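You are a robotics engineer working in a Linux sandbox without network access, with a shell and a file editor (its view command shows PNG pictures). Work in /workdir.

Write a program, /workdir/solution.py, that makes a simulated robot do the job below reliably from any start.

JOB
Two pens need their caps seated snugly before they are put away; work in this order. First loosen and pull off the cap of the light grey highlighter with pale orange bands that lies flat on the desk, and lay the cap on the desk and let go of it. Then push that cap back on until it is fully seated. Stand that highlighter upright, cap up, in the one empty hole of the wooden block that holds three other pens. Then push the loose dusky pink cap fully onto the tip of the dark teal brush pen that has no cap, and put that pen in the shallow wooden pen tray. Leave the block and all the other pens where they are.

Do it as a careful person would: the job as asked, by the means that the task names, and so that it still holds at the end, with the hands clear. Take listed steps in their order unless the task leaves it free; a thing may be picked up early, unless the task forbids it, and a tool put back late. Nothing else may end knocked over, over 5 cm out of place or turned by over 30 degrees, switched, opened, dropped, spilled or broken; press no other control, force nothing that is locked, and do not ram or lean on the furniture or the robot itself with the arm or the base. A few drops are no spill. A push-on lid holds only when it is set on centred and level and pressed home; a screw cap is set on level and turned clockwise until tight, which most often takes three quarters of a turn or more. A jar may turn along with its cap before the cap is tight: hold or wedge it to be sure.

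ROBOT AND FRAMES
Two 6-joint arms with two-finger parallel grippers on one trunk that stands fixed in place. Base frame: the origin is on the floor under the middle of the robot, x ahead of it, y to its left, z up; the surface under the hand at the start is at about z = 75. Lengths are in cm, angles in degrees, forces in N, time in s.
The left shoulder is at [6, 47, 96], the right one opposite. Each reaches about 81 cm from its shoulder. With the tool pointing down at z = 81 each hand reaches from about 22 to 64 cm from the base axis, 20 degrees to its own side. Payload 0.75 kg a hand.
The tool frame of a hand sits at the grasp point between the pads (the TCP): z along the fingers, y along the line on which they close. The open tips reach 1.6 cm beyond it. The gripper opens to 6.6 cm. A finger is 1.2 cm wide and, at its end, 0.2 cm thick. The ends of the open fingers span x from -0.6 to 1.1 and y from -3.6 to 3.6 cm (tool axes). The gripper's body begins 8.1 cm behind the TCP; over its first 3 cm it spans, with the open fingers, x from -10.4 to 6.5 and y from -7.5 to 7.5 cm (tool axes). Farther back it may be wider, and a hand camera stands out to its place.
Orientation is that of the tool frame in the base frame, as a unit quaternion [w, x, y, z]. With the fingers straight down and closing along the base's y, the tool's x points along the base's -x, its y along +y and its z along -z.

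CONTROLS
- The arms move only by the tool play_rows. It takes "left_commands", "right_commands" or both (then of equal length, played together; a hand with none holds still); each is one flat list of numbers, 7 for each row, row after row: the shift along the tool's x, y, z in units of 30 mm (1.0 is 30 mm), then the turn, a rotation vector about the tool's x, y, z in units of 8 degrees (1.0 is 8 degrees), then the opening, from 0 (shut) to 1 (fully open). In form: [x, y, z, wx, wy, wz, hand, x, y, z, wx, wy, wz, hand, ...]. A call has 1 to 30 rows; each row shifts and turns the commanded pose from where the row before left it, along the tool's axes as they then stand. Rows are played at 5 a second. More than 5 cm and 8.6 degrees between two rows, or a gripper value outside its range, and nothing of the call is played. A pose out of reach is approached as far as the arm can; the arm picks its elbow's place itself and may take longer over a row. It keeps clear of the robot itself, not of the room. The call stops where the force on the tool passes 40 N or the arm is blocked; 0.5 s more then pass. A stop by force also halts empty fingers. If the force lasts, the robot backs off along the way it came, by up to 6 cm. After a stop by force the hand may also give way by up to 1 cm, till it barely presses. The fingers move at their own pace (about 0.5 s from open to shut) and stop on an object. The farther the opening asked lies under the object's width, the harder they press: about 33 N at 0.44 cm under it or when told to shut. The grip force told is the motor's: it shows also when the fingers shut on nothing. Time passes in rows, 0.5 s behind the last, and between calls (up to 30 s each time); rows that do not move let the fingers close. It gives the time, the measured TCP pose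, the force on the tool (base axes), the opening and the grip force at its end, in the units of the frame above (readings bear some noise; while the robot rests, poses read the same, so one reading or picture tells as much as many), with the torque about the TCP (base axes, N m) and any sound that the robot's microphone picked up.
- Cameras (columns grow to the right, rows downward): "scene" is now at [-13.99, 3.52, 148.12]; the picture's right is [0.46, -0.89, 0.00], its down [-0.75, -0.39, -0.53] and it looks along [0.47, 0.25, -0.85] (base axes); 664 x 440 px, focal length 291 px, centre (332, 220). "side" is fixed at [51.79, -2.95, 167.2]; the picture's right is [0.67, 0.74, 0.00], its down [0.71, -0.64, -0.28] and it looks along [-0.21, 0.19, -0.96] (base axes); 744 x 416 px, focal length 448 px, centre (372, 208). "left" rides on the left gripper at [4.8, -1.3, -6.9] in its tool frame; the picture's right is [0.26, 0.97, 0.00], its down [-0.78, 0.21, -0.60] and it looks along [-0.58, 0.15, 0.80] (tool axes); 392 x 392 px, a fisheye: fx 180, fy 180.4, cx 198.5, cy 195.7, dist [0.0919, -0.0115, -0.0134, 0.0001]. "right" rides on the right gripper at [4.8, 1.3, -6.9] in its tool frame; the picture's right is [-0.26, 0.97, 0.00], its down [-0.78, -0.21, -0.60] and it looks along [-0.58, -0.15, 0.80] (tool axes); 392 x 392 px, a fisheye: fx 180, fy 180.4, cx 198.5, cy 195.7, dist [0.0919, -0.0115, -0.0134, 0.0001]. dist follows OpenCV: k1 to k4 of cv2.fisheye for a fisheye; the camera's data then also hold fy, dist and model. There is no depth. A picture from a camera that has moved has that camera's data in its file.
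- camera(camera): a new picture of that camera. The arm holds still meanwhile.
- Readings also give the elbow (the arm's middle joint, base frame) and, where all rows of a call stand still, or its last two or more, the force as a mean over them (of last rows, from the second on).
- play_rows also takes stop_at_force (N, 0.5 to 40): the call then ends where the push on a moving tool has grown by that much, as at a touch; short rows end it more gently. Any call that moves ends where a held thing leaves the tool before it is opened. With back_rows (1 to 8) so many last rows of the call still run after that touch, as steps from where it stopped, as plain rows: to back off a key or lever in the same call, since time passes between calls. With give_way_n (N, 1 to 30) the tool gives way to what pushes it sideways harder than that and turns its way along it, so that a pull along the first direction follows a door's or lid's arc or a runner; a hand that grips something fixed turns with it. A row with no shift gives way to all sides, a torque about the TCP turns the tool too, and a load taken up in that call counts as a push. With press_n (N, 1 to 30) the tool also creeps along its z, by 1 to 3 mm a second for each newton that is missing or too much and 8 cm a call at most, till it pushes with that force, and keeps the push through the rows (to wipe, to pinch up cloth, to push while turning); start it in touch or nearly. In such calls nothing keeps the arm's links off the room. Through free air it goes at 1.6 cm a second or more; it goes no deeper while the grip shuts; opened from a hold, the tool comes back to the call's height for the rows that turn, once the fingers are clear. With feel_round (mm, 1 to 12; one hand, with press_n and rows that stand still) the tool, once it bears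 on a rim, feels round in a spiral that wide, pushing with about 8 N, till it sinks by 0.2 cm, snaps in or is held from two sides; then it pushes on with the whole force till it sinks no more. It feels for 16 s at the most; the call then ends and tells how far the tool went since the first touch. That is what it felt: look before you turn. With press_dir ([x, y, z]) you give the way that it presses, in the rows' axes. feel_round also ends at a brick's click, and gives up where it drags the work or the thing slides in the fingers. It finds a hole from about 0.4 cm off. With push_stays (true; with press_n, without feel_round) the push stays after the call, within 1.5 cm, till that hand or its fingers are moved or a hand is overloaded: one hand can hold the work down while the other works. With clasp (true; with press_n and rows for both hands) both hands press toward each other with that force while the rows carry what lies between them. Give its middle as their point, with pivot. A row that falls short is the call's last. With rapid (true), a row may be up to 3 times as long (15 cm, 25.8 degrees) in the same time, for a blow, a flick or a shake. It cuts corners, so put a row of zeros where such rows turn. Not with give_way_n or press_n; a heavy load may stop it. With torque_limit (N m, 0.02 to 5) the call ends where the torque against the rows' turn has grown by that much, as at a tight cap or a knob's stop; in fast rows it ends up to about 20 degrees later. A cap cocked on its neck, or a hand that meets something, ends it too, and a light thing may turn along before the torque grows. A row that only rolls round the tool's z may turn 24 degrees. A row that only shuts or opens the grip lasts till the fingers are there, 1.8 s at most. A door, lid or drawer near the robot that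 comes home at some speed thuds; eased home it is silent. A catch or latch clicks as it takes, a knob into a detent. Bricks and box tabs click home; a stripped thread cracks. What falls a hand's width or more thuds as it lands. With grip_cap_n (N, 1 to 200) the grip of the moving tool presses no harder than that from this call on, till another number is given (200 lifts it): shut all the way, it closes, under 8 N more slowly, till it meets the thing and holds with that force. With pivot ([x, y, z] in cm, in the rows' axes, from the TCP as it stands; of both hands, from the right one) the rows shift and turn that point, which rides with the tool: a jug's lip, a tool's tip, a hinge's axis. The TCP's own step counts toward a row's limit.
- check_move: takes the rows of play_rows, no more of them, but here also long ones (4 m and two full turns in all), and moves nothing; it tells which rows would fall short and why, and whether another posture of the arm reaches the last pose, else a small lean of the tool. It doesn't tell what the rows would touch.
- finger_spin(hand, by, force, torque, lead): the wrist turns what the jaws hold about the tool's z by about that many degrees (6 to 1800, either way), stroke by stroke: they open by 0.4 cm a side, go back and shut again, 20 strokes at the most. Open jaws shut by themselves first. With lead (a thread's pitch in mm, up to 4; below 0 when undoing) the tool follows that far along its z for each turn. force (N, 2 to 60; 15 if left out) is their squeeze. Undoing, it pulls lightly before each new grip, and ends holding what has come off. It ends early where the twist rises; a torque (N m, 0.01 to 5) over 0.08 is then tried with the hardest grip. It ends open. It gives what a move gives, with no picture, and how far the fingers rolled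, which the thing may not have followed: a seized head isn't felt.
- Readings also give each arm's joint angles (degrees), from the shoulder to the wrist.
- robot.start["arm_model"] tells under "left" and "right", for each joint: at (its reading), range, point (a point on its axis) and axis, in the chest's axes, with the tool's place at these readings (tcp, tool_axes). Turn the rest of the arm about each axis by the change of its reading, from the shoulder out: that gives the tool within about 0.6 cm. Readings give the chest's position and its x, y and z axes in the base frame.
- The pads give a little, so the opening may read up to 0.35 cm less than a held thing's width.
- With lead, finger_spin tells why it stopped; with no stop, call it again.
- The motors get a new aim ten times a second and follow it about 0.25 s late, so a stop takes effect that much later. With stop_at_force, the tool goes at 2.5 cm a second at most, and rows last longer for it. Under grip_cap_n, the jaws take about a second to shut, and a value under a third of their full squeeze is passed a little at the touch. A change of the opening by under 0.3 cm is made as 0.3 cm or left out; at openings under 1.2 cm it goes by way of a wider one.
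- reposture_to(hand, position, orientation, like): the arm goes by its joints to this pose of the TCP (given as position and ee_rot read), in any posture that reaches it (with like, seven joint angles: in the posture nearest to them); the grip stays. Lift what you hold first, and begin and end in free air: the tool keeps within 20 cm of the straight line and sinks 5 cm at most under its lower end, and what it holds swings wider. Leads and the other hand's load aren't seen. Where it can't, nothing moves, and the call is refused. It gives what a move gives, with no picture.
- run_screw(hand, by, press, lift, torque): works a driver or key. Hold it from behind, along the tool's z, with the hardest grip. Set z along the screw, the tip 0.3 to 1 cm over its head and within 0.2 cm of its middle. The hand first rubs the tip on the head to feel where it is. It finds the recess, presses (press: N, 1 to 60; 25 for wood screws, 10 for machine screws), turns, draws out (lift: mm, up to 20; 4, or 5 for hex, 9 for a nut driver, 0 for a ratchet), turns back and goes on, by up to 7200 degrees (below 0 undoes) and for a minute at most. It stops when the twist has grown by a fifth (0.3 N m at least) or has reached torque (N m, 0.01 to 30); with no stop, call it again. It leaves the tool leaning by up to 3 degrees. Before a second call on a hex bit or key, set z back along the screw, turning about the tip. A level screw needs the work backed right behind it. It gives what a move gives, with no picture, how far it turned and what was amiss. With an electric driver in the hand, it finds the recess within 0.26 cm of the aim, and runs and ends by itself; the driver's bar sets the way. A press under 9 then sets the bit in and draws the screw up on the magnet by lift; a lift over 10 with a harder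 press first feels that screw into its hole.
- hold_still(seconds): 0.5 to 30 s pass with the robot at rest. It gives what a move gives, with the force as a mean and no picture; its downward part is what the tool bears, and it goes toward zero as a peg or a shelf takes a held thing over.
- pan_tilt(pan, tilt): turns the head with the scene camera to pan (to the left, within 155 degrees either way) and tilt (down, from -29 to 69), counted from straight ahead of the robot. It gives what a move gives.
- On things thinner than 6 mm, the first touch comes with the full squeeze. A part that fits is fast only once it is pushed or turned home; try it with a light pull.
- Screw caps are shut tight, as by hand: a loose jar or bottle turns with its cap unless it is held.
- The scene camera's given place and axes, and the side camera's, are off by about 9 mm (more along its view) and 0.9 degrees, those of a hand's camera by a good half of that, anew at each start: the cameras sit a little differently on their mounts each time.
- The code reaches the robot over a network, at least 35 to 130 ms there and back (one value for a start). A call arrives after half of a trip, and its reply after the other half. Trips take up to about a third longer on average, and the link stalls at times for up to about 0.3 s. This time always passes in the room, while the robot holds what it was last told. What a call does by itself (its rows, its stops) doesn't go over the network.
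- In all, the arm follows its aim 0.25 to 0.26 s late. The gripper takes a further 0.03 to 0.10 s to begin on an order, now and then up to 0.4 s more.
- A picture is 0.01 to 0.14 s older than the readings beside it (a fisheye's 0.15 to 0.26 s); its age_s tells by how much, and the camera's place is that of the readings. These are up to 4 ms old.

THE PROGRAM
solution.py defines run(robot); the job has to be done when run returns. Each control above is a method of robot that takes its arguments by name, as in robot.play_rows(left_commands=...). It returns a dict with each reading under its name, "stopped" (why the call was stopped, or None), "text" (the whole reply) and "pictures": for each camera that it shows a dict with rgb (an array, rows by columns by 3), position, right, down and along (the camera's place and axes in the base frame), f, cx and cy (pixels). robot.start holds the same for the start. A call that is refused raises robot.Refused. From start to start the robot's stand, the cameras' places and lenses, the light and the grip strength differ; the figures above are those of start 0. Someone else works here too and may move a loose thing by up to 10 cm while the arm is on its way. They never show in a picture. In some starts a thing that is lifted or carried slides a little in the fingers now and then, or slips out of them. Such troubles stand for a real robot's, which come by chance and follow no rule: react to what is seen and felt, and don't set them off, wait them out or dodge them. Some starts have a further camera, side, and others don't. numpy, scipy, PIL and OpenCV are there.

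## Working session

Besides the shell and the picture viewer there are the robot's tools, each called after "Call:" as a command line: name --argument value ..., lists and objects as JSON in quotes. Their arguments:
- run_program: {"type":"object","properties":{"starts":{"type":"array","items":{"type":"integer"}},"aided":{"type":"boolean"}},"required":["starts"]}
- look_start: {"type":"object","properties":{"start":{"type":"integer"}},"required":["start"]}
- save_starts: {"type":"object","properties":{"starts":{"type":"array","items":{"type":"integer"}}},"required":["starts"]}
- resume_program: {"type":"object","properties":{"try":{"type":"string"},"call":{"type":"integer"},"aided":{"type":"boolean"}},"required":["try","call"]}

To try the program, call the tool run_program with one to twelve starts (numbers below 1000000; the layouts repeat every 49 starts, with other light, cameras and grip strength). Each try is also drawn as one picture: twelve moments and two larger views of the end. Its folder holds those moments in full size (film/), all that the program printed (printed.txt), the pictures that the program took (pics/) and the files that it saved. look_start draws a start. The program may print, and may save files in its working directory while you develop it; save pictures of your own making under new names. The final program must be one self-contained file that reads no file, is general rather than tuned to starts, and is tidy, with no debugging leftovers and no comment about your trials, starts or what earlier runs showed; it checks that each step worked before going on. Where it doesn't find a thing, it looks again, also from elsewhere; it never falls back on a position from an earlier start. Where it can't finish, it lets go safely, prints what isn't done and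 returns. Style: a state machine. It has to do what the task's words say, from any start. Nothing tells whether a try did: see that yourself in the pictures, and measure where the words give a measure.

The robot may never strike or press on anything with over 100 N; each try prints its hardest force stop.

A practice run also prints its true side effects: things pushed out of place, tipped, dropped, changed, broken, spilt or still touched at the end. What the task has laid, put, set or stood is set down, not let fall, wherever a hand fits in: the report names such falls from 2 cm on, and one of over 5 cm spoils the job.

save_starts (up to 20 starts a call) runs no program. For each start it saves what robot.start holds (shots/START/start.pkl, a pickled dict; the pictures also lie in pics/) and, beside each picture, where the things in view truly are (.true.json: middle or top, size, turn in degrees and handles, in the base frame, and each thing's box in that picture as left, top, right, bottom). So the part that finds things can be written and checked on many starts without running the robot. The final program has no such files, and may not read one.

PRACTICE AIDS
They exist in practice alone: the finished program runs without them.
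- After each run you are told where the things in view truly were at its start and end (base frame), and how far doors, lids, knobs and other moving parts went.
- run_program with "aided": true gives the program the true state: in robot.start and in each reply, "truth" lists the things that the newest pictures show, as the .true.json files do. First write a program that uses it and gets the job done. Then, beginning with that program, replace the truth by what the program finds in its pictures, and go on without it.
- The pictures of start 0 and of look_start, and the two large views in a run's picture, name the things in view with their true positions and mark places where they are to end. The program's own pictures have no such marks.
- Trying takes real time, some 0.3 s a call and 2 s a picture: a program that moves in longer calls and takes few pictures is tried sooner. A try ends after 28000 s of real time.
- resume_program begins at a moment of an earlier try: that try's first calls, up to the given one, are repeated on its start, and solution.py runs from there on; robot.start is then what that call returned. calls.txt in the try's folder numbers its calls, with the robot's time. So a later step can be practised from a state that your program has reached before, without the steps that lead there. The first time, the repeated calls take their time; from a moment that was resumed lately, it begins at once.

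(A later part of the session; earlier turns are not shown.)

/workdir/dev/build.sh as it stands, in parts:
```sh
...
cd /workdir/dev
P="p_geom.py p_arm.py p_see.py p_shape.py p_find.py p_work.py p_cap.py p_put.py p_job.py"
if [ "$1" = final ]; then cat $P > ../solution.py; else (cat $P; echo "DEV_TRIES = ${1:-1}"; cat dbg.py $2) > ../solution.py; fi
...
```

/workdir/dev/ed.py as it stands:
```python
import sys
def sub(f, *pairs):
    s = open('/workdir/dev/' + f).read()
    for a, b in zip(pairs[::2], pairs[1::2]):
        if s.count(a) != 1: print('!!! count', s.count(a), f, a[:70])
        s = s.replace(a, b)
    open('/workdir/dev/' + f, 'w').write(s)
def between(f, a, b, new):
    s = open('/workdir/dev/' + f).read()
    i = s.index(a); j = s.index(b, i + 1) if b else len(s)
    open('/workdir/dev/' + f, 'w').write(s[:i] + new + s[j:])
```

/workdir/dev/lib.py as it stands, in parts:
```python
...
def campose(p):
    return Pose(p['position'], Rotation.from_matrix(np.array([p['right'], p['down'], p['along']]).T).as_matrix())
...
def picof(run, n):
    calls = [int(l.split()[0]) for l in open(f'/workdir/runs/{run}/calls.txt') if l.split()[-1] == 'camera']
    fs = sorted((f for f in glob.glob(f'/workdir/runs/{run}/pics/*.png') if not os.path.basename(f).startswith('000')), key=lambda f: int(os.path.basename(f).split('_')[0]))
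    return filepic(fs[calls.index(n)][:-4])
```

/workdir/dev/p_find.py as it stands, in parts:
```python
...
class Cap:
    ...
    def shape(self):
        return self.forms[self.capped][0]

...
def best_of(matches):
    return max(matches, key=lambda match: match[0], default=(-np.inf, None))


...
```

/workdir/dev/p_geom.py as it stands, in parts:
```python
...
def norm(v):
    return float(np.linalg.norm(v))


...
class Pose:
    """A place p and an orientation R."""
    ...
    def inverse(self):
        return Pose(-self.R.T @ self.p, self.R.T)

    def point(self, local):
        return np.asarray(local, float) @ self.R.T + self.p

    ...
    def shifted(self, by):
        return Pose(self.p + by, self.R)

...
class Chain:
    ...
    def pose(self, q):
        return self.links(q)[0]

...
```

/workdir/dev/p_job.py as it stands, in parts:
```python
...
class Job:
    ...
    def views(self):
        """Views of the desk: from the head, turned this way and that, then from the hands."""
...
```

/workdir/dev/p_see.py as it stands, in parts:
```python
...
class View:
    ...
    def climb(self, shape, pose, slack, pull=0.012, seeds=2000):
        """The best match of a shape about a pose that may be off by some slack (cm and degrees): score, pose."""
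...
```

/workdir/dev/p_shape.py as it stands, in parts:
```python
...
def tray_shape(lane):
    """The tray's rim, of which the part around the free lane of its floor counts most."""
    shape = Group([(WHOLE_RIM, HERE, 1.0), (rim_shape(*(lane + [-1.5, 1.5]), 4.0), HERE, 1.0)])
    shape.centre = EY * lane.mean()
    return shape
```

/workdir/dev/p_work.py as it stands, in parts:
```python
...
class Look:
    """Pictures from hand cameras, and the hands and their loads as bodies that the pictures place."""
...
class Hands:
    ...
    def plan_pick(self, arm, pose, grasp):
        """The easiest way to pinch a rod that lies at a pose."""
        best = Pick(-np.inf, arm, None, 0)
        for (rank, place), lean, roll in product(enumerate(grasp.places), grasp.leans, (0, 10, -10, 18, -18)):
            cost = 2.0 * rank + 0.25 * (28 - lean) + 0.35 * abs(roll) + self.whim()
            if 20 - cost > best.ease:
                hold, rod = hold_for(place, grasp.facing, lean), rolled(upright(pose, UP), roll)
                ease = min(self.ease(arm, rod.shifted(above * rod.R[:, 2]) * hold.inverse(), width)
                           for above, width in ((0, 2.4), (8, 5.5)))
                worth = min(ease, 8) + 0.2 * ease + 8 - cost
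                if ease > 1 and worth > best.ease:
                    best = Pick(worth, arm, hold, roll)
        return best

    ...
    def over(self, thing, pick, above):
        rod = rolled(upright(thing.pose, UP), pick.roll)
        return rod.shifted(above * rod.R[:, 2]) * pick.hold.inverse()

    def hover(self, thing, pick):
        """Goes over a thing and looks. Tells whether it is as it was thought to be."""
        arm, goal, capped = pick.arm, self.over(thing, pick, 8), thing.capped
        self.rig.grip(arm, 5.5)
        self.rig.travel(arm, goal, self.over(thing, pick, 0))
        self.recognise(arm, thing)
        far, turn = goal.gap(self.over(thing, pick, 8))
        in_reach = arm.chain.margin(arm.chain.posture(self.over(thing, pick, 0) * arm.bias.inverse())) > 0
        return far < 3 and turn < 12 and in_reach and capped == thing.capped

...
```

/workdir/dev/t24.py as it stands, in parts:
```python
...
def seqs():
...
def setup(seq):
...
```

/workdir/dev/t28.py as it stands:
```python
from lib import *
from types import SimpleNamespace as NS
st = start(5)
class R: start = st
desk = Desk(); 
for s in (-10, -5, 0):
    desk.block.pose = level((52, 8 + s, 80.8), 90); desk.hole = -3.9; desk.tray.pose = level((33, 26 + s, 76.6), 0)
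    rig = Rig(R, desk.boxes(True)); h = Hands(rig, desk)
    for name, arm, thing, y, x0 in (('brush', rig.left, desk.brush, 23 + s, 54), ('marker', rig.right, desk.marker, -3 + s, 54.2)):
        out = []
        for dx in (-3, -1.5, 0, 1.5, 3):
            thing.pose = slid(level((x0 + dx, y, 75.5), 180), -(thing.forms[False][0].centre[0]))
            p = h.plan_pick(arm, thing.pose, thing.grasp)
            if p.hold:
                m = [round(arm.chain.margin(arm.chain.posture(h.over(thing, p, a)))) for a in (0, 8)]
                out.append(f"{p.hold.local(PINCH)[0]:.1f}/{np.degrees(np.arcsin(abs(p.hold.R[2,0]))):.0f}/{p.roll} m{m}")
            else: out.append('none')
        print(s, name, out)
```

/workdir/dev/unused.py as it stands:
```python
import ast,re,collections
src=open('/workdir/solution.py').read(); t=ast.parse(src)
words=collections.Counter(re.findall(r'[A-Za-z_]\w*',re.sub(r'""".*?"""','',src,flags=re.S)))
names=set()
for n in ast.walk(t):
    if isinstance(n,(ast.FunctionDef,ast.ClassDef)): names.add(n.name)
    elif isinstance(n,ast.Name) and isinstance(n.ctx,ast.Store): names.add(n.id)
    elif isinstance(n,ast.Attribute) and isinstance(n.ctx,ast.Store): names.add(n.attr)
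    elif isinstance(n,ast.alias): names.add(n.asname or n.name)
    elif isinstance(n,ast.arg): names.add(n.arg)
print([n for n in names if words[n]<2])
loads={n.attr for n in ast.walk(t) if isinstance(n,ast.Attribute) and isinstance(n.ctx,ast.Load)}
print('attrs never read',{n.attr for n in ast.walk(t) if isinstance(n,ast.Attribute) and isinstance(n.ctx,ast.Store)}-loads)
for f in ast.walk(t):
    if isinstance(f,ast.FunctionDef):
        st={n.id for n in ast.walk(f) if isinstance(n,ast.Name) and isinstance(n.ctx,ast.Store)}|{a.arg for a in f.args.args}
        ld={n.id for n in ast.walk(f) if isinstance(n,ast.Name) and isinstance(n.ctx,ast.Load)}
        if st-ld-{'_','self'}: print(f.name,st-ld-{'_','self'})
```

```bash
cd /workdir/dev; export OMP_NUM_THREADS=1; PYTHONPATH=. python - <<'E'
from ed import *
sub('p_work.py', "if ease > 1 and worth > best.ease:", "if ease > 4 and worth > best.ease:",
 "self.over(thing, pick, 0) * arm.bias.inverse())) > 0", "self.over(thing, pick, 0) * arm.bias.inverse())) > 3.5")
E
sed -i 's/level((x0 + dx, y, 75.5), 180)/level((x0 + dx, y, 75.5), 180 * (name == "brush"))/' t28.py; python t28.py
cat > t23.py <<'E'
from t24 import *
def one(seq):
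    arm, desk, nominal = setup(seq); desk.tray.shape = tray_shape(desk.lane)
    n, w, true = seq['looks'][0]; p = picof(seq['run'], n)
    arm.pose = campose(p) * nominal.inverse(); arm.width = w
    view = Look(NS(robot=NS(camera=lambda camera: {'pictures': {'left': p}})), arm).views[arm]
    ty = min((16, 21, 26), key=lambda y: abs(y - desk.tray.pose.p[1]))
    home = Pose([33, ty, 76.6], desk.tray.pose.R); mark = desk.tray.shape.centre
    off = (arm.hand * arm.load.hold).point(arm.load.forms[False][0].centre) - true
    home = home.shifted(off); out = []
    for slack, sweep in VAR:
        res = []
        for dx, dy in ((3.5, 2), (-3.5, -2)):
            pr = home.shifted([dx, dy, 0])
            sc, got = best_of(view.climb(desk.tray.shape, pr.shifted(pr.R @ [bx, by, 0]), slack) for bx, by in sweep)
            res.append((sc, norm(got.point(mark) - home.point(mark))))
        out.append(res)
    return np.array(out)
Y = [(0, y) for y in (0, -1.5, 1.5, -3, 3)]
VAR = [((1.6, 1.0, 0.3, 2, 2, 3), Y), ((2.6, 1.0, 0.3, 2, 2, 3), Y), ((1.3, 1.0, 0.3, 2, 2, 3), list(product((0, -2.5, 2.5), (0, -2, 2))))]
if __name__ == '__main__':
    S = [s for s in seqs() if s['run'] > '030' and '028' not in s['run'] and (s['run'], s['looks'][0][0]) not in (('033_start255', 446), ('033_start255', 507))]
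    R = np.array(Pool(4).map(one, S, 1))
    for k in range(len(VAR)): print(k, 'n', R[:, k, :, 1].size, 'bad', (R[:, k, :, 1] > 1.2).sum(), 'min score', R[:, k, :, 0].min(), np.sort(R[:, k, :, 0].ravel())[:6], np.sort(R[:, k, :, 1].ravel())[-10:])
E
time python t23.py
```

```text
-10 brush ['-2.2/10/0 m[10, 16]', '-2.2/10/0 m[6, 12]', '-2.2/10/10 m[9, 17]', '-2.2/10/18 m[8, 18]', '-1.6/10/18 m[6, 16]']
-10 marker ['-3.5/28/0 m[20, 29]', '-4.2/28/0 m[21, 29]', '-4.2/28/10 m[10, 17]', '-3.5/20/10 m[20, 24]', '-3.5/20/10 m[18, 24]']
-5 brush ['-2.2/20/0 m[9, 15]', '-2.2/10/0 m[14, 21]', '-2.2/10/0 m[11, 17]', '-2.2/10/0 m[7, 13]', '-2.2/10/10 m[8, 16]']
-5 marker ['-3.5/28/0 m[18, 26]', '-3.5/28/10 m[16, 22]', '-3.5/28/10 m[17, 24]', '-3.5/28/18 m[9, 14]', '-3.5/28/18 m[11, 16]']
0 brush ['-2.2/20/0 m[15, 22]', '-2.2/20/0 m[11, 18]', '-2.2/20/0 m[8, 14]', '-2.2/10/0 m[14, 20]', '-2.2/10/0 m[10, 16]']
0 marker ['-4.2/28/0 m[11, 19]', '-3.5/28/10 m[13, 23]', '-4.2/28/10 m[12, 22]', '-3.5/28/18 m[12, 20]', '-3.5/28/18 m[9, 21]']
0 n 68 bad 11 min score 0.3478407859802246 [0.35 0.36 0.36 0.36 0.38 0.44] [2.   2.11 2.12 2.28 3.83 5.08 5.1  5.28 5.36 5.57]
1 n 68 bad 11 min score 0.3507173955440521 [0.35 0.36 0.37 0.37 0.37 0.43] [1.38 1.44 1.65 2.85 2.93 5.12 5.13 5.3  5.31 5.35]
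2 n 68 bad 8 min score 0.3517910838127136 [0.35 0.36 0.36 0.37 0.37 0.44] [1.14 1.17 1.28 2.82 3.98 4.92 4.99 5.15 5.26 5.3 ]
real	5m39.826s
user	10m35.238s
sys	0m14.824s
```

```bash
cd /workdir/dev; ls; cat build.sh; wc -l p_*.py; python unused.py; awk 'length>120' p_*.py
```

```text
an1.py
an10.py
an11.py
an2.py
an3.py
an4.py
an5.py
an6.py
an7.py
an8.py
an9.py
bak1
bak2
bak3
bak4
base.py
build.sh
cmp.py
dbg.py
e1.py
e2.py
e3.py
e4.py
e5.py
e6.py
e7.py
ed.py
final_v1.py
fing.pkl
fing.py
fing2.py
fing3.py
it.sh
kin.py
lib.py
mont.py
old_see.py
old_shape.py
p_arm.py
p_cap.py
p_find.py
p_geom.py
p_job.py
p_put.py
p_see.py
p_shape.py
p_work.py
rp.py
rp2.py
see.py
shifts.json
sm.sh
t1.py
t10.py
t11.py
t12.py
t13.py
t14.py
t15.py
t16.py
t17.py
t18.py
t19.py
t2.out
t2.py
t20.py
t21.py
t22.py
t23.py
t24.py
t24_v1.txt
t24_v2.txt
t25.py
t26.py
t27.py
t28.py
t29.py
t3.py
t4.py
t5.py
t6.py
t7.py
t8.out
t8.py
t9.py
unused.py
v1.py
v2.py
x1.py
x2.py
x3.py
x4.py
#!/bin/bash
cd /workdir/dev
P="p_geom.py p_arm.py p_see.py p_shape.py p_find.py p_work.py p_cap.py p_put.py p_job.py"
if [ "$1" = final ]; then cat $P > ../solution.py; else (cat $P; echo "DEV_TRIES = ${1:-1}"; cat dbg.py $2) > ../solution.py; fi
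python -m py_compile ../solution.py && wc -l ../solution.py
  305 p_arm.py
  191 p_cap.py
  226 p_find.py
  195 p_geom.py
  224 p_job.py
  191 p_put.py
  191 p_see.py
  148 p_shape.py
  299 p_work.py
 1970 total
['__mul__', '__getattr__', 'o']
attrs never read set()
_keep {'r'}
_hole {'slack'}
```

```bash
cd /workdir/dev; cat p_geom.py p_arm.py
```

```text
"""Caps a highlighter and a brush pen, and puts them away.

The head camera finds the things. All fine work is done by sight of the hand cameras, which fit the outlines of the
things to their pictures. The state machine is the class Job, at the end.
"""
from collections import Counter, namedtuple
from contextlib import suppress
from itertools import product

import cv2
import numpy as np
from scipy import ndimage
from scipy.spatial.transform import Rotation

SIDES = ("left", "right")
EX, EY, UP = np.eye(3)
PINCH = np.array([0.35, 0.0, 1.15])  # where a rod's axis passes between the fingertips, in the tool's frame
rad = np.radians


def norm(v):
    return float(np.linalg.norm(v))


def unit(v):
    v = np.asarray(v, float)
    return v / (np.linalg.norm(v, axis=-1, keepdims=True) + 1e-12)


def across(v, axis):
    """The part of v that is square to the unit vector axis."""
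    return v - axis * (v @ axis)


def heading(degrees):
    return np.array([np.cos(rad(degrees)), np.sin(rad(degrees)), 0.0])


def angle_between(a, b):
    return float(np.degrees(np.arccos(np.clip(unit(a) @ unit(b), -1, 1))))


def rotation(vector):
    return cv2.Rodrigues(np.asarray(vector, float))[0]


def rotation_vector(matrix):
    return Rotation.from_matrix(matrix).as_rotvec()


def turning(a, b):
    """The smallest rotation that takes direction a to direction b."""
    return rotation(unit(np.cross(a, b)) * rad(angle_between(a, b)))


class Pose:
    """A place p and an orientation R."""

    def __init__(self, p, R):
        self.p, self.R = np.array(p, float), np.array(R, float)

    def __mul__(self, other):
        return Pose(self.point(other.p), self.R @ other.R)

    def inverse(self):
        return Pose(-self.R.T @ self.p, self.R.T)

    def point(self, local):
        return np.asarray(local, float) @ self.R.T + self.p

    def local(self, point):
        return (np.asarray(point, float) - self.p) @ self.R

    def shifted(self, by):
        return Pose(self.p + by, self.R)

    def turned(self, by, about):
        return Pose(about + by @ (self.p - about), by @ self.R)

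    def towards(self, other, share):
        turn = rotation_vector(self.R.T @ other.R)
        return Pose(self.p + share * (other.p - self.p), self.R @ rotation(share * turn))

    def gap(self, other):
        """Distance in cm and in degrees."""
        return norm(other.p - self.p), np.degrees(norm(rotation_vector(self.R.T @ other.R)))


HERE = Pose(np.zeros(3), np.eye(3))


class Chain:
    """Kinematics of one arm, in the base frame."""

    WEIGHTS = np.array([1, 1, 1, 20, 20, 20.0])

    def __init__(self, start, side):
        model = start["arm_model"][side]
        chest = Pose(start["chest position"], np.array(start["chest axes"], float).T)
        self.used = [i for i, axis in enumerate(model["axis"]) if norm(axis) > 0.5]
        self.at = rad(np.array(model["at"])[self.used])
        self.limits = rad(np.array(model["range"])[self.used])
        self.points = chest.point(np.array(model["point"])[self.used])
        self.axes = unit(np.array(model["axis"])[self.used] @ chest.R.T)
        axes = Rotation.from_matrix(np.array(model["tool_axes"]).T).as_matrix()
        self.tool = chest * Pose(model["tcp"], axes)

    def links(self, q):
        """The tool's pose, and a point on and the axis of every joint."""
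        R, t, points, axes = np.eye(3), np.zeros(3), [], []
        for axis, point, turn in zip(self.axes, self.points, q - self.at):
            points.append(R @ point + t)
            axes.append(R @ axis)
            step = rotation(axis * turn)
            t, R = t + R @ (point - step @ point), R @ step
        return Pose(t, R) * self.tool, np.array(points), np.array(axes)

    def pose(self, q):
        return self.links(q)[0]

    def jacobian(self, q):
        pose, points, axes = self.links(q)
        return pose, np.vstack([np.cross(axes, pose.p - points).T, axes.T])

    def solve(self, goal, q):
        """Joint angles for a pose, iterated from q, and what is left of the error."""
        q = np.array(q, float)
        for _ in range(40):
            pose, J = self.jacobian(q)
            error = np.r_[goal.p - pose.p, rotation_vector(goal.R @ pose.R.T)] * self.WEIGHTS
            if norm(error) < 1e-3:
                break
            J = J * self.WEIGHTS[:, None]
            step = np.linalg.solve(J.T @ J + np.eye(6) * min(4.0, error @ error + 1e-3), J.T @ error)
            q += step * min(1.0, 0.5 / np.abs(step).max())
        return q, norm(error)

    def posture(self, goal):
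        """The elbow-up, wrist-down joint angles for a pose, or None where it is out of reach."""
        shoulder, wrist = self.points[1], goal.point(self.tool.local(self.points[4]))
        out, was = wrist - shoulder, self.points[4] - shoulder
        if norm(out) > norm(self.points[2] - shoulder) + norm(self.points[4] - self.points[2]):
            return None
        swing = np.arctan2(np.cross(was, out)[2], was[:2] @ out[:2]) * self.axes[0][2]
        q = np.array([self.at[0] + swing, rad(30), rad(70), 0.0, rad(60), 0.0])
        turn = self.pose(q).R.T @ goal.R
        q[5] = np.arctan2(turn[1, 0] - turn[0, 1], turn[0, 0] + turn[1, 1]) * np.sign(self.axes[5] @ self.tool.R[:, 2])
        q, error = self.solve(goal, q)
        if q[4] < 0:
            q, error = self.solve(goal, q * [1, 1, 1, 1, -1, 1] + [0, 0, 0, np.pi, 0, np.pi])
        return (q + np.pi) % (2 * np.pi) - np.pi if error < 0.05 else None

    def margin(self, q):
        """Degrees that the tool can turn before a joint is at its limit, the elbow stretched or the wrist straight."""
        if q is None:
            return -90.0
        to_limits = np.minimum(q - self.limits[:, 0], self.limits[:, 1] - q)
        to_limits[[3, 5]] *= abs(np.sin(q[4]))
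        return float(np.degrees(min(*to_limits, q[2] - rad(22), q[4] - rad(15))))

    def allowed(self, q):
        return np.clip(q, self.limits[:, 0] + rad(2.5), self.limits[:, 1] - rad(2.5))


def grasp_frame(axis, approach, lean):
    """Tool axes for holding a rod whose axis points to the camera's side, that end leading by lean degrees."""
    approach = unit(across(np.asarray(approach, float), axis))
    z = np.cos(rad(lean)) * approach + np.sin(rad(lean)) * axis
    x = np.cos(rad(lean)) * axis - np.sin(rad(lean)) * approach
    return np.column_stack([x, np.cross(z, x), z])


def camera_pose(picture):
    axes = np.array([picture["right"], picture["down"], picture["along"]], float).T
    return Pose(picture["position"], Rotation.from_matrix(axes).as_matrix())


def level(place, degrees):
    """A pose that is only turned about the vertical."""
    return Pose(place, rotation(UP * rad(degrees)))


def upright(pose, up):
    """The same rod, with its z axis rolled towards a direction."""
    x = pose.R[:, 0]
    z = unit(across(up, x))
    return Pose(pose.p, np.column_stack([x, np.cross(z, x), z]))


def rolled(pose, degrees):
    return pose * Pose(np.zeros(3), rotation(EX * rad(degrees)))


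def slid(pose, by):
    return pose.shifted(by * pose.R[:, 0])


# ---------------------------------------------------------------- moving

DESK = 75.0
STICTION = rad([0.12, 0.95, 0.35, 0.12, 0.2, 0.12])
STIFFNESS = 100 * np.array([110, 200, 200, 55, 55, 55.0])  # N cm per radian
FINGER_BALLS = np.array([(0.35, 0.2, 1.1, 0.55), (0.2, 0.7, -0.5, 1.0), (0, 1.2, -2.2, 1.4), (0, 1.8, -4.6, 2.0)])
HAND_BALLS = np.array([(0, -5.5, -9.5, 2.3), (0, 0, -9.5, 2.3), (0, 5.5, -9.5, 2.3), (4.8, 0, -8.8, 2.8),
                       (-5.5, 0, -10, 1.6), (-9.0, 0, -9.5, 1.7), (0, 0, -14, 4.0)])
LEEWAY = np.array([4.5, 4.0, 5.0])  # to obstacles, to the other arm and to the desk
DETOURS = ((0, 0), (3, 0), (0, 5), (6, 0), (4, 8), (10, 0), (14, 0), (10, 10), (18, 0), (22, 0), (20, 16))  # up, aside
PARKING = np.array([30, 0, 100.0])
OWN_STAND = (Pose([-11, 0, 42], np.eye(3)), np.array([30, 70, 42.0]))


class Trouble(Exception):
    """A step did not work out."""


class Stopped(Trouble):
    """The robot has ended a move early."""


class Arm:
    """One arm: what it reads, what it was last told, and what it holds."""

    def __init__(self, start, side):
        self.side, self.chain = side, Chain(start, side)
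        self.outward = EY if side == "left" else -EY
        self.read(start)
        self.aim = self.q.copy()
        self.learnt = np.zeros((2, 6))
        self.opening = 1.0
        self.bias = HERE  # where the hand truly is, seen from where it is read
        self.mount = self.pose.inverse() * camera_pose(start["pictures"][side])
        self.load = None

    @property
    def hand(self):
        return self.pose * self.bias

    @property
    def pinches(self):
        """Whether the opening is that of fingers that have a pen or a cap across its middle."""
        return 0.8 < self.width < 1.7

    @property
    def emptied(self):
        """Whether the load has left the fingers."""
        return self.load is not None and self.width < 0.4

    def read(self, reply):
        side = self.side
        w, x, y, z = reply[side + "_ee_rot"]
        self.pose = Pose(reply[side + "_position"], Rotation.from_quat([x, y, z, w]).as_matrix())
        self.angles = reply[side + "_joint angles"]
        self.q = self.chain.solve(self.pose, rad(np.array(self.angles)[self.chain.used]))[0]
        self.width = reply[side + "_gripper_width"]

    def balls(self, q, width=None, loaded=True):
        """Balls (x, y, z, radius) that cover the forearm, the hand and what it holds."""
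        pose, points, _ = self.chain.links(q)
        fingers = FINGER_BALLS + [0, (self.width if width is None else width) / 2, 0, 0]
        own = np.vstack([fingers, fingers * [1, -1, 1, 1], HAND_BALLS])
        if self.load and loaded:
            own = np.vstack([own, self.load.balls(self.load.hold)])
        forearm = np.c_[np.linspace(points[4], points[2], 6), np.full(6, 4.0)]
        return np.vstack([np.c_[pose.point(own[:, :3]), own[:, 3]], forearm])

    def rows(self, aims):
        """Rows of play_rows that take the commanded pose through these joint angles."""
        rows, pose = [], self.chain.pose(self.aim)
        for q in aims:
            following = self.chain.pose(q)
            step = pose.inverse() * following
            rows.append([*(step.p / 3.0), *(np.degrees(rotation_vector(step.R)) / 8.0), self.opening])
            pose = following
        return rows

    def line(self, q, goal):
        """Joint angles along the straight way from q to a pose as read."""
        start, path = self.chain.pose(q), [q]
        far, turn = start.gap(goal)
        count = int(max(far / 1.5, turn / 5.0, min(far / 0.3, 5))) + 1
        for k in range(1, count + 1):
            q, error = self.chain.solve(start.towards(goal, k / count), path[-1])
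            if error > 0.1 or self.chain.margin(q) < -10:
                raise Trouble(f"the {self.side} arm cannot reach that far")
            path.append(q)
        return path

    def band(self, q):
        """How far the command must lie under and over each joint's angle before the joint gives."""
        points = self.chain.links(q)[1]
        load = norm((points[4] - points[1])[:2]) - 31.0
        band = np.array([-STICTION, STICTION]) + self.learnt
        band[:, 1] -= load * rad([0.055, 0.028])
        return band

    def rest(self, q, push=(0, 0, 0)):
        """The command under which the joints stay at q while the hand exerts a force."""
        return q + self.band(q).mean(axis=0) + np.asarray(push) @ self.chain.jacobian(q)[1][:3] / STIFFNESS

    def aims_along(self, path):
        """Commands that first take up each joint's friction and then lead it by that, so that it follows the path."""
        aims, rates = [], self.rates(path)
        for q, rate in zip([path[0]] + path, [rates[0]] * 2 + list(rates)):
            low, high = self.band(q)
            aims.append(q + low + (high - low) * np.clip(0.5 + rate / rad(0.08), 0, 1))
        return aims

    @staticmethod
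    def rates(path):
        return np.diff(path, axis=0) * min(len(path) - 1, 6)

    def learn(self, path):
        """Adjusts the friction band by how far the joints fell short of a path's end."""
        short = np.clip(path[-1] - self.q, -rad(0.8), rad(0.8))
        for joint, (last, whole) in enumerate(zip(self.rates(path)[-1], path[-1] - path[0])):
            if joint not in (1, 2):
                self.learnt[:, joint] += 0.35 * short[joint]
            elif abs(last) > rad(0.04):
                stuck = abs(whole) > rad(0.1) and abs(self.q[joint] - path[0][joint]) < 0.35 * abs(whole)
                self.learnt[int(last > 0), joint] += 0.6 * short[joint] + stuck * np.sign(last) * rad(0.12)
        middle, half = self.learnt.mean(axis=0), (self.learnt[1] - self.learnt[0]) / 2
        self.learnt = middle + np.outer([-1, 1], np.clip(half, -0.5 * STICTION, STICTION))


def ball_gap(some, others):
    return float((np.linalg.norm(some[:, None, :3] - others[:, :3], axis=2) - some[:, 3:] - others[:, 3]).min())


def box_gap(balls, pose, half):
    out = np.abs(pose.local(balls[:, :3])) - half
    return float((np.linalg.norm(np.maximum(out, 0), axis=1) + np.minimum(out.max(1), 0) - balls[:, 3]).min())


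def height(balls):
    return float((balls[:, 2] - balls[:, 3]).min()) - DESK


class Rig:
    """Moves the arms by their readings, making up for friction and give in the joints."""

    def __init__(self, robot, boxes):
        self.robot, self.boxes = robot, boxes
        self.left, self.right = self.arms = [Arm(robot.start, side) for side in SIDES]
        self.sounds = ""
        self.berth = 1.5  # cm kept from the robot's own stand

    def other(self, arm):
        return self.right if arm is self.left else self.left

    def read(self, reply):
        for arm in self.arms:
            arm.read(reply)
        self.sounds += "".join(line for line in reply["text"].splitlines() if line.startswith("heard"))
        return reply

    def room(self, balls, but=None):
        gaps = [box_gap(balls, *box) for name, box in self.boxes.items() if name != but]
        return min(box_gap(balls, *OWN_STAND) - self.berth, *gaps)

    def play(self, aims):
        """Plays lists of commanded joint angles, {arm: aims}."""
        count = max(len(path) for path in aims.values())
        aims = {arm: [arm.aim] + list(path) + [path[-1]] * (count - len(path)) for arm, path in aims.items()}
        fine = {arm: [] for arm in aims}
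        for k in range(count):
            gaps = [arm.chain.pose(path[k]).gap(arm.chain.pose(path[k + 1])) for arm, path in aims.items()]
            parts = int(max(max(far / 3.0, turn / 7.0) for far, turn in gaps)) + 1
            for arm, path in aims.items():
                fine[arm] += list(arm.chain.allowed(np.linspace(path[k], path[k + 1], parts + 1)[1:]))
        for first in range(0, len(next(iter(fine.values()))), 30):
            commands = {arm.side + "_commands": np.ravel(arm.rows(path[first:first + 30])).tolist()
                        for arm, path in fine.items()}
            reply = self.read(self.robot.play_rows(**commands))
            for arm, path in fine.items():
                arm.aim = path[first:first + 30][-1]
            self.check(reply)

    def check(self, reply):
        """Raises Trouble where a move has lost its load or ended early."""
        ended = reply["stopped"] or "out of reach" in reply["text"] and "it led out of reach"
        if ended:
            self.berth += 0.6 * ("robot's body" in reply["text"])
            for arm in self.arms:
                self.stay(arm)
        for arm in self.arms:
            if arm.emptied:
                raise Trouble(f"the {arm.load.name} slipped out of the fingers")
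        if ended:
            raise Stopped(f"a move ended early: {ended}")

    def stay(self, arm):
        """Commands an arm to be where it is, so that later rows start from a known pose."""
        arm.aim = arm.rest(arm.q)
        pose = arm.chain.pose(arm.aim)
        with suppress(self.robot.Refused):
            self.read(self.robot.reposture_to(hand=arm.side, position=pose.p.tolist(), like=list(arm.angles),
                                              orientation=np.roll(Rotation.from_matrix(pose.R).as_quat(), 1).tolist()))

    def follow(self, paths, free=True):
        """Follows paths of joint angles, {arm: path}, and ends with the joints unloaded."""
        aims = {}
        for arm, path in paths.items():
            lead = arm.aims_along(path)
            aims[arm] = lead + [lead[-1], lead[-1], arm.rest(path[-1])]
        self.play(aims)
        if free:
            for arm, path in paths.items():
                arm.learn(path)

    def move(self, goals, within=0.3, tries=1, free=True):
        """Moves hands straight to poses, {arm: pose}, and corrects until they are read within so many cm."""
        for _ in range(tries):
            self.follow({arm: arm.line(arm.q, goal * arm.bias.inverse()) for arm, goal in goals.items()}, free)
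            goals = {arm: goal for arm, goal in goals.items()
                     if norm(arm.hand.point(PINCH) - goal.point(PINCH)) > within}
            if not goals:
                break

    def travel(self, arm, goal, onward=None):
        """Takes a hand to a distant pose, on the lowest clear way. The other one also makes room for a pose onward."""
        end, later, other = arm.chain.posture(goal), arm.chain.posture(onward or goal), self.other(arm)
        if end is None or later is None:
            raise Trouble(f"the {arm.side} arm cannot reach that far")
        space = np.vstack([arm.balls(end), arm.balls(later)])
        if ball_gap(space, other.balls(other.q)) < (4.5 if onward else 1.5):
            self.step_aside(other, space)
        others = other.balls(other.q)

        def shortfall(path):
            """By how much a path comes too near anything. Close to its ends it may be as near as they are."""
            balls = [arm.balls(q) for q in path]
            leeway = np.array([(self.room(now), ball_gap(now, others), height(now)) for now in balls])
            gone = np.array([[norm(now[0] - end[0]) for end in (balls[0], balls[-1])] for now in balls])
            needed = np.minimum(leeway[0] + 0.2 * gone[:, :1], leeway[-1] + 0.2 * gone[:, 1:])
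            return float((np.minimum(needed, LEEWAY) - leeway).max())

        least, best = np.inf, None
        for lift, aside in DETOURS:
            by = lift * UP + aside * arm.outward
            try:
                out, back = arm.line(arm.q, arm.pose.shifted(by)), arm.line(end, goal.shifted(by))
            except Trouble:
                continue
            count = int(np.abs(back[-1] - out[-1]).max() / rad(6)) + 2
            path = out[:-1] + list(np.linspace(out[-1], back[-1], count)) + back[-2::-1]
            least, best = min((least, best), (shortfall(path), path), key=lambda way: way[0])
            if least < 0.4:
                break
        if least > 2.5:
            raise Trouble(f"the {arm.side} arm has no clear way")
        arm.bias = HERE
        self.follow({arm: best})

    def step_aside(self, arm, balls):
        """Takes a hand out of the space that some balls fill."""
        for aside, back, lift in sorted(product((4, 8, 14, 22), (0, 8), (0, 5, 14)), key=norm):
            goal = arm.pose.shifted(aside * arm.outward - back * EX + lift * UP)
            q = arm.chain.posture(goal)
            if arm.chain.margin(q) > 0 and ball_gap(arm.balls(q), balls) > 5 and self.room(arm.balls(q)) > 3:
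                return self.travel(arm, goal)
        return self.park(arm)

    def withdraw(self, arm):
        """Draws an empty hand back from whatever may be between its fingers."""
        if height(arm.balls(arm.q)) < 12:
            self.grip(arm, max(6.6 * arm.opening, 2.8))
            with suppress(Trouble):
                self.move({arm: arm.hand.shifted(-5 * arm.hand.R[:, 2])}, free=False)

    def park(self, arm):
        goal = Pose(PARKING + 42 * arm.outward, grasp_frame(-EX, -UP, 0))
        if norm(arm.pose.p - goal.p) > 3:
            self.travel(arm, goal)

    def grip(self, arm, width):
        opening = float(np.clip(width / 6.6, 0, 1))
        if opening != arm.opening:
            arm.opening = opening
            self.play({arm: [arm.aim] * 4})

    def touch_down(self, arm, goal, deepest):
        """Lowers a hand through a pose till it rests on something. Tells whether it met anything."""
        for below in np.arange(goal.p[2] - arm.hand.p[2] + 0.8, deepest, 0.45):
            aim, before = goal.shifted(-below * UP), arm.hand.p[2]
            self.move({arm: aim}, free=False)
            if arm.hand.p[2] - aim.p[2] > 0.35 and before - arm.hand.p[2] < 0.18 and below > -1.8:
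                self.play({arm: [arm.rest(arm.q)]})
                return True
        return False

    def squeeze(self, pushes, forces, enough):
        """Both hands stay in place and exert a growing force, {arm: direction}, one step more than is enough."""
        stay, self.sounds = {arm: arm.q.copy() for arm in pushes}, ""
        with suppress(Stopped):
            for force in forces:
                reached = enough()
                self.play({arm: [arm.rest(stay[arm], force * way)] * 2 for arm, way in pushes.items()})
                if reached:
                    break
        return enough()
```

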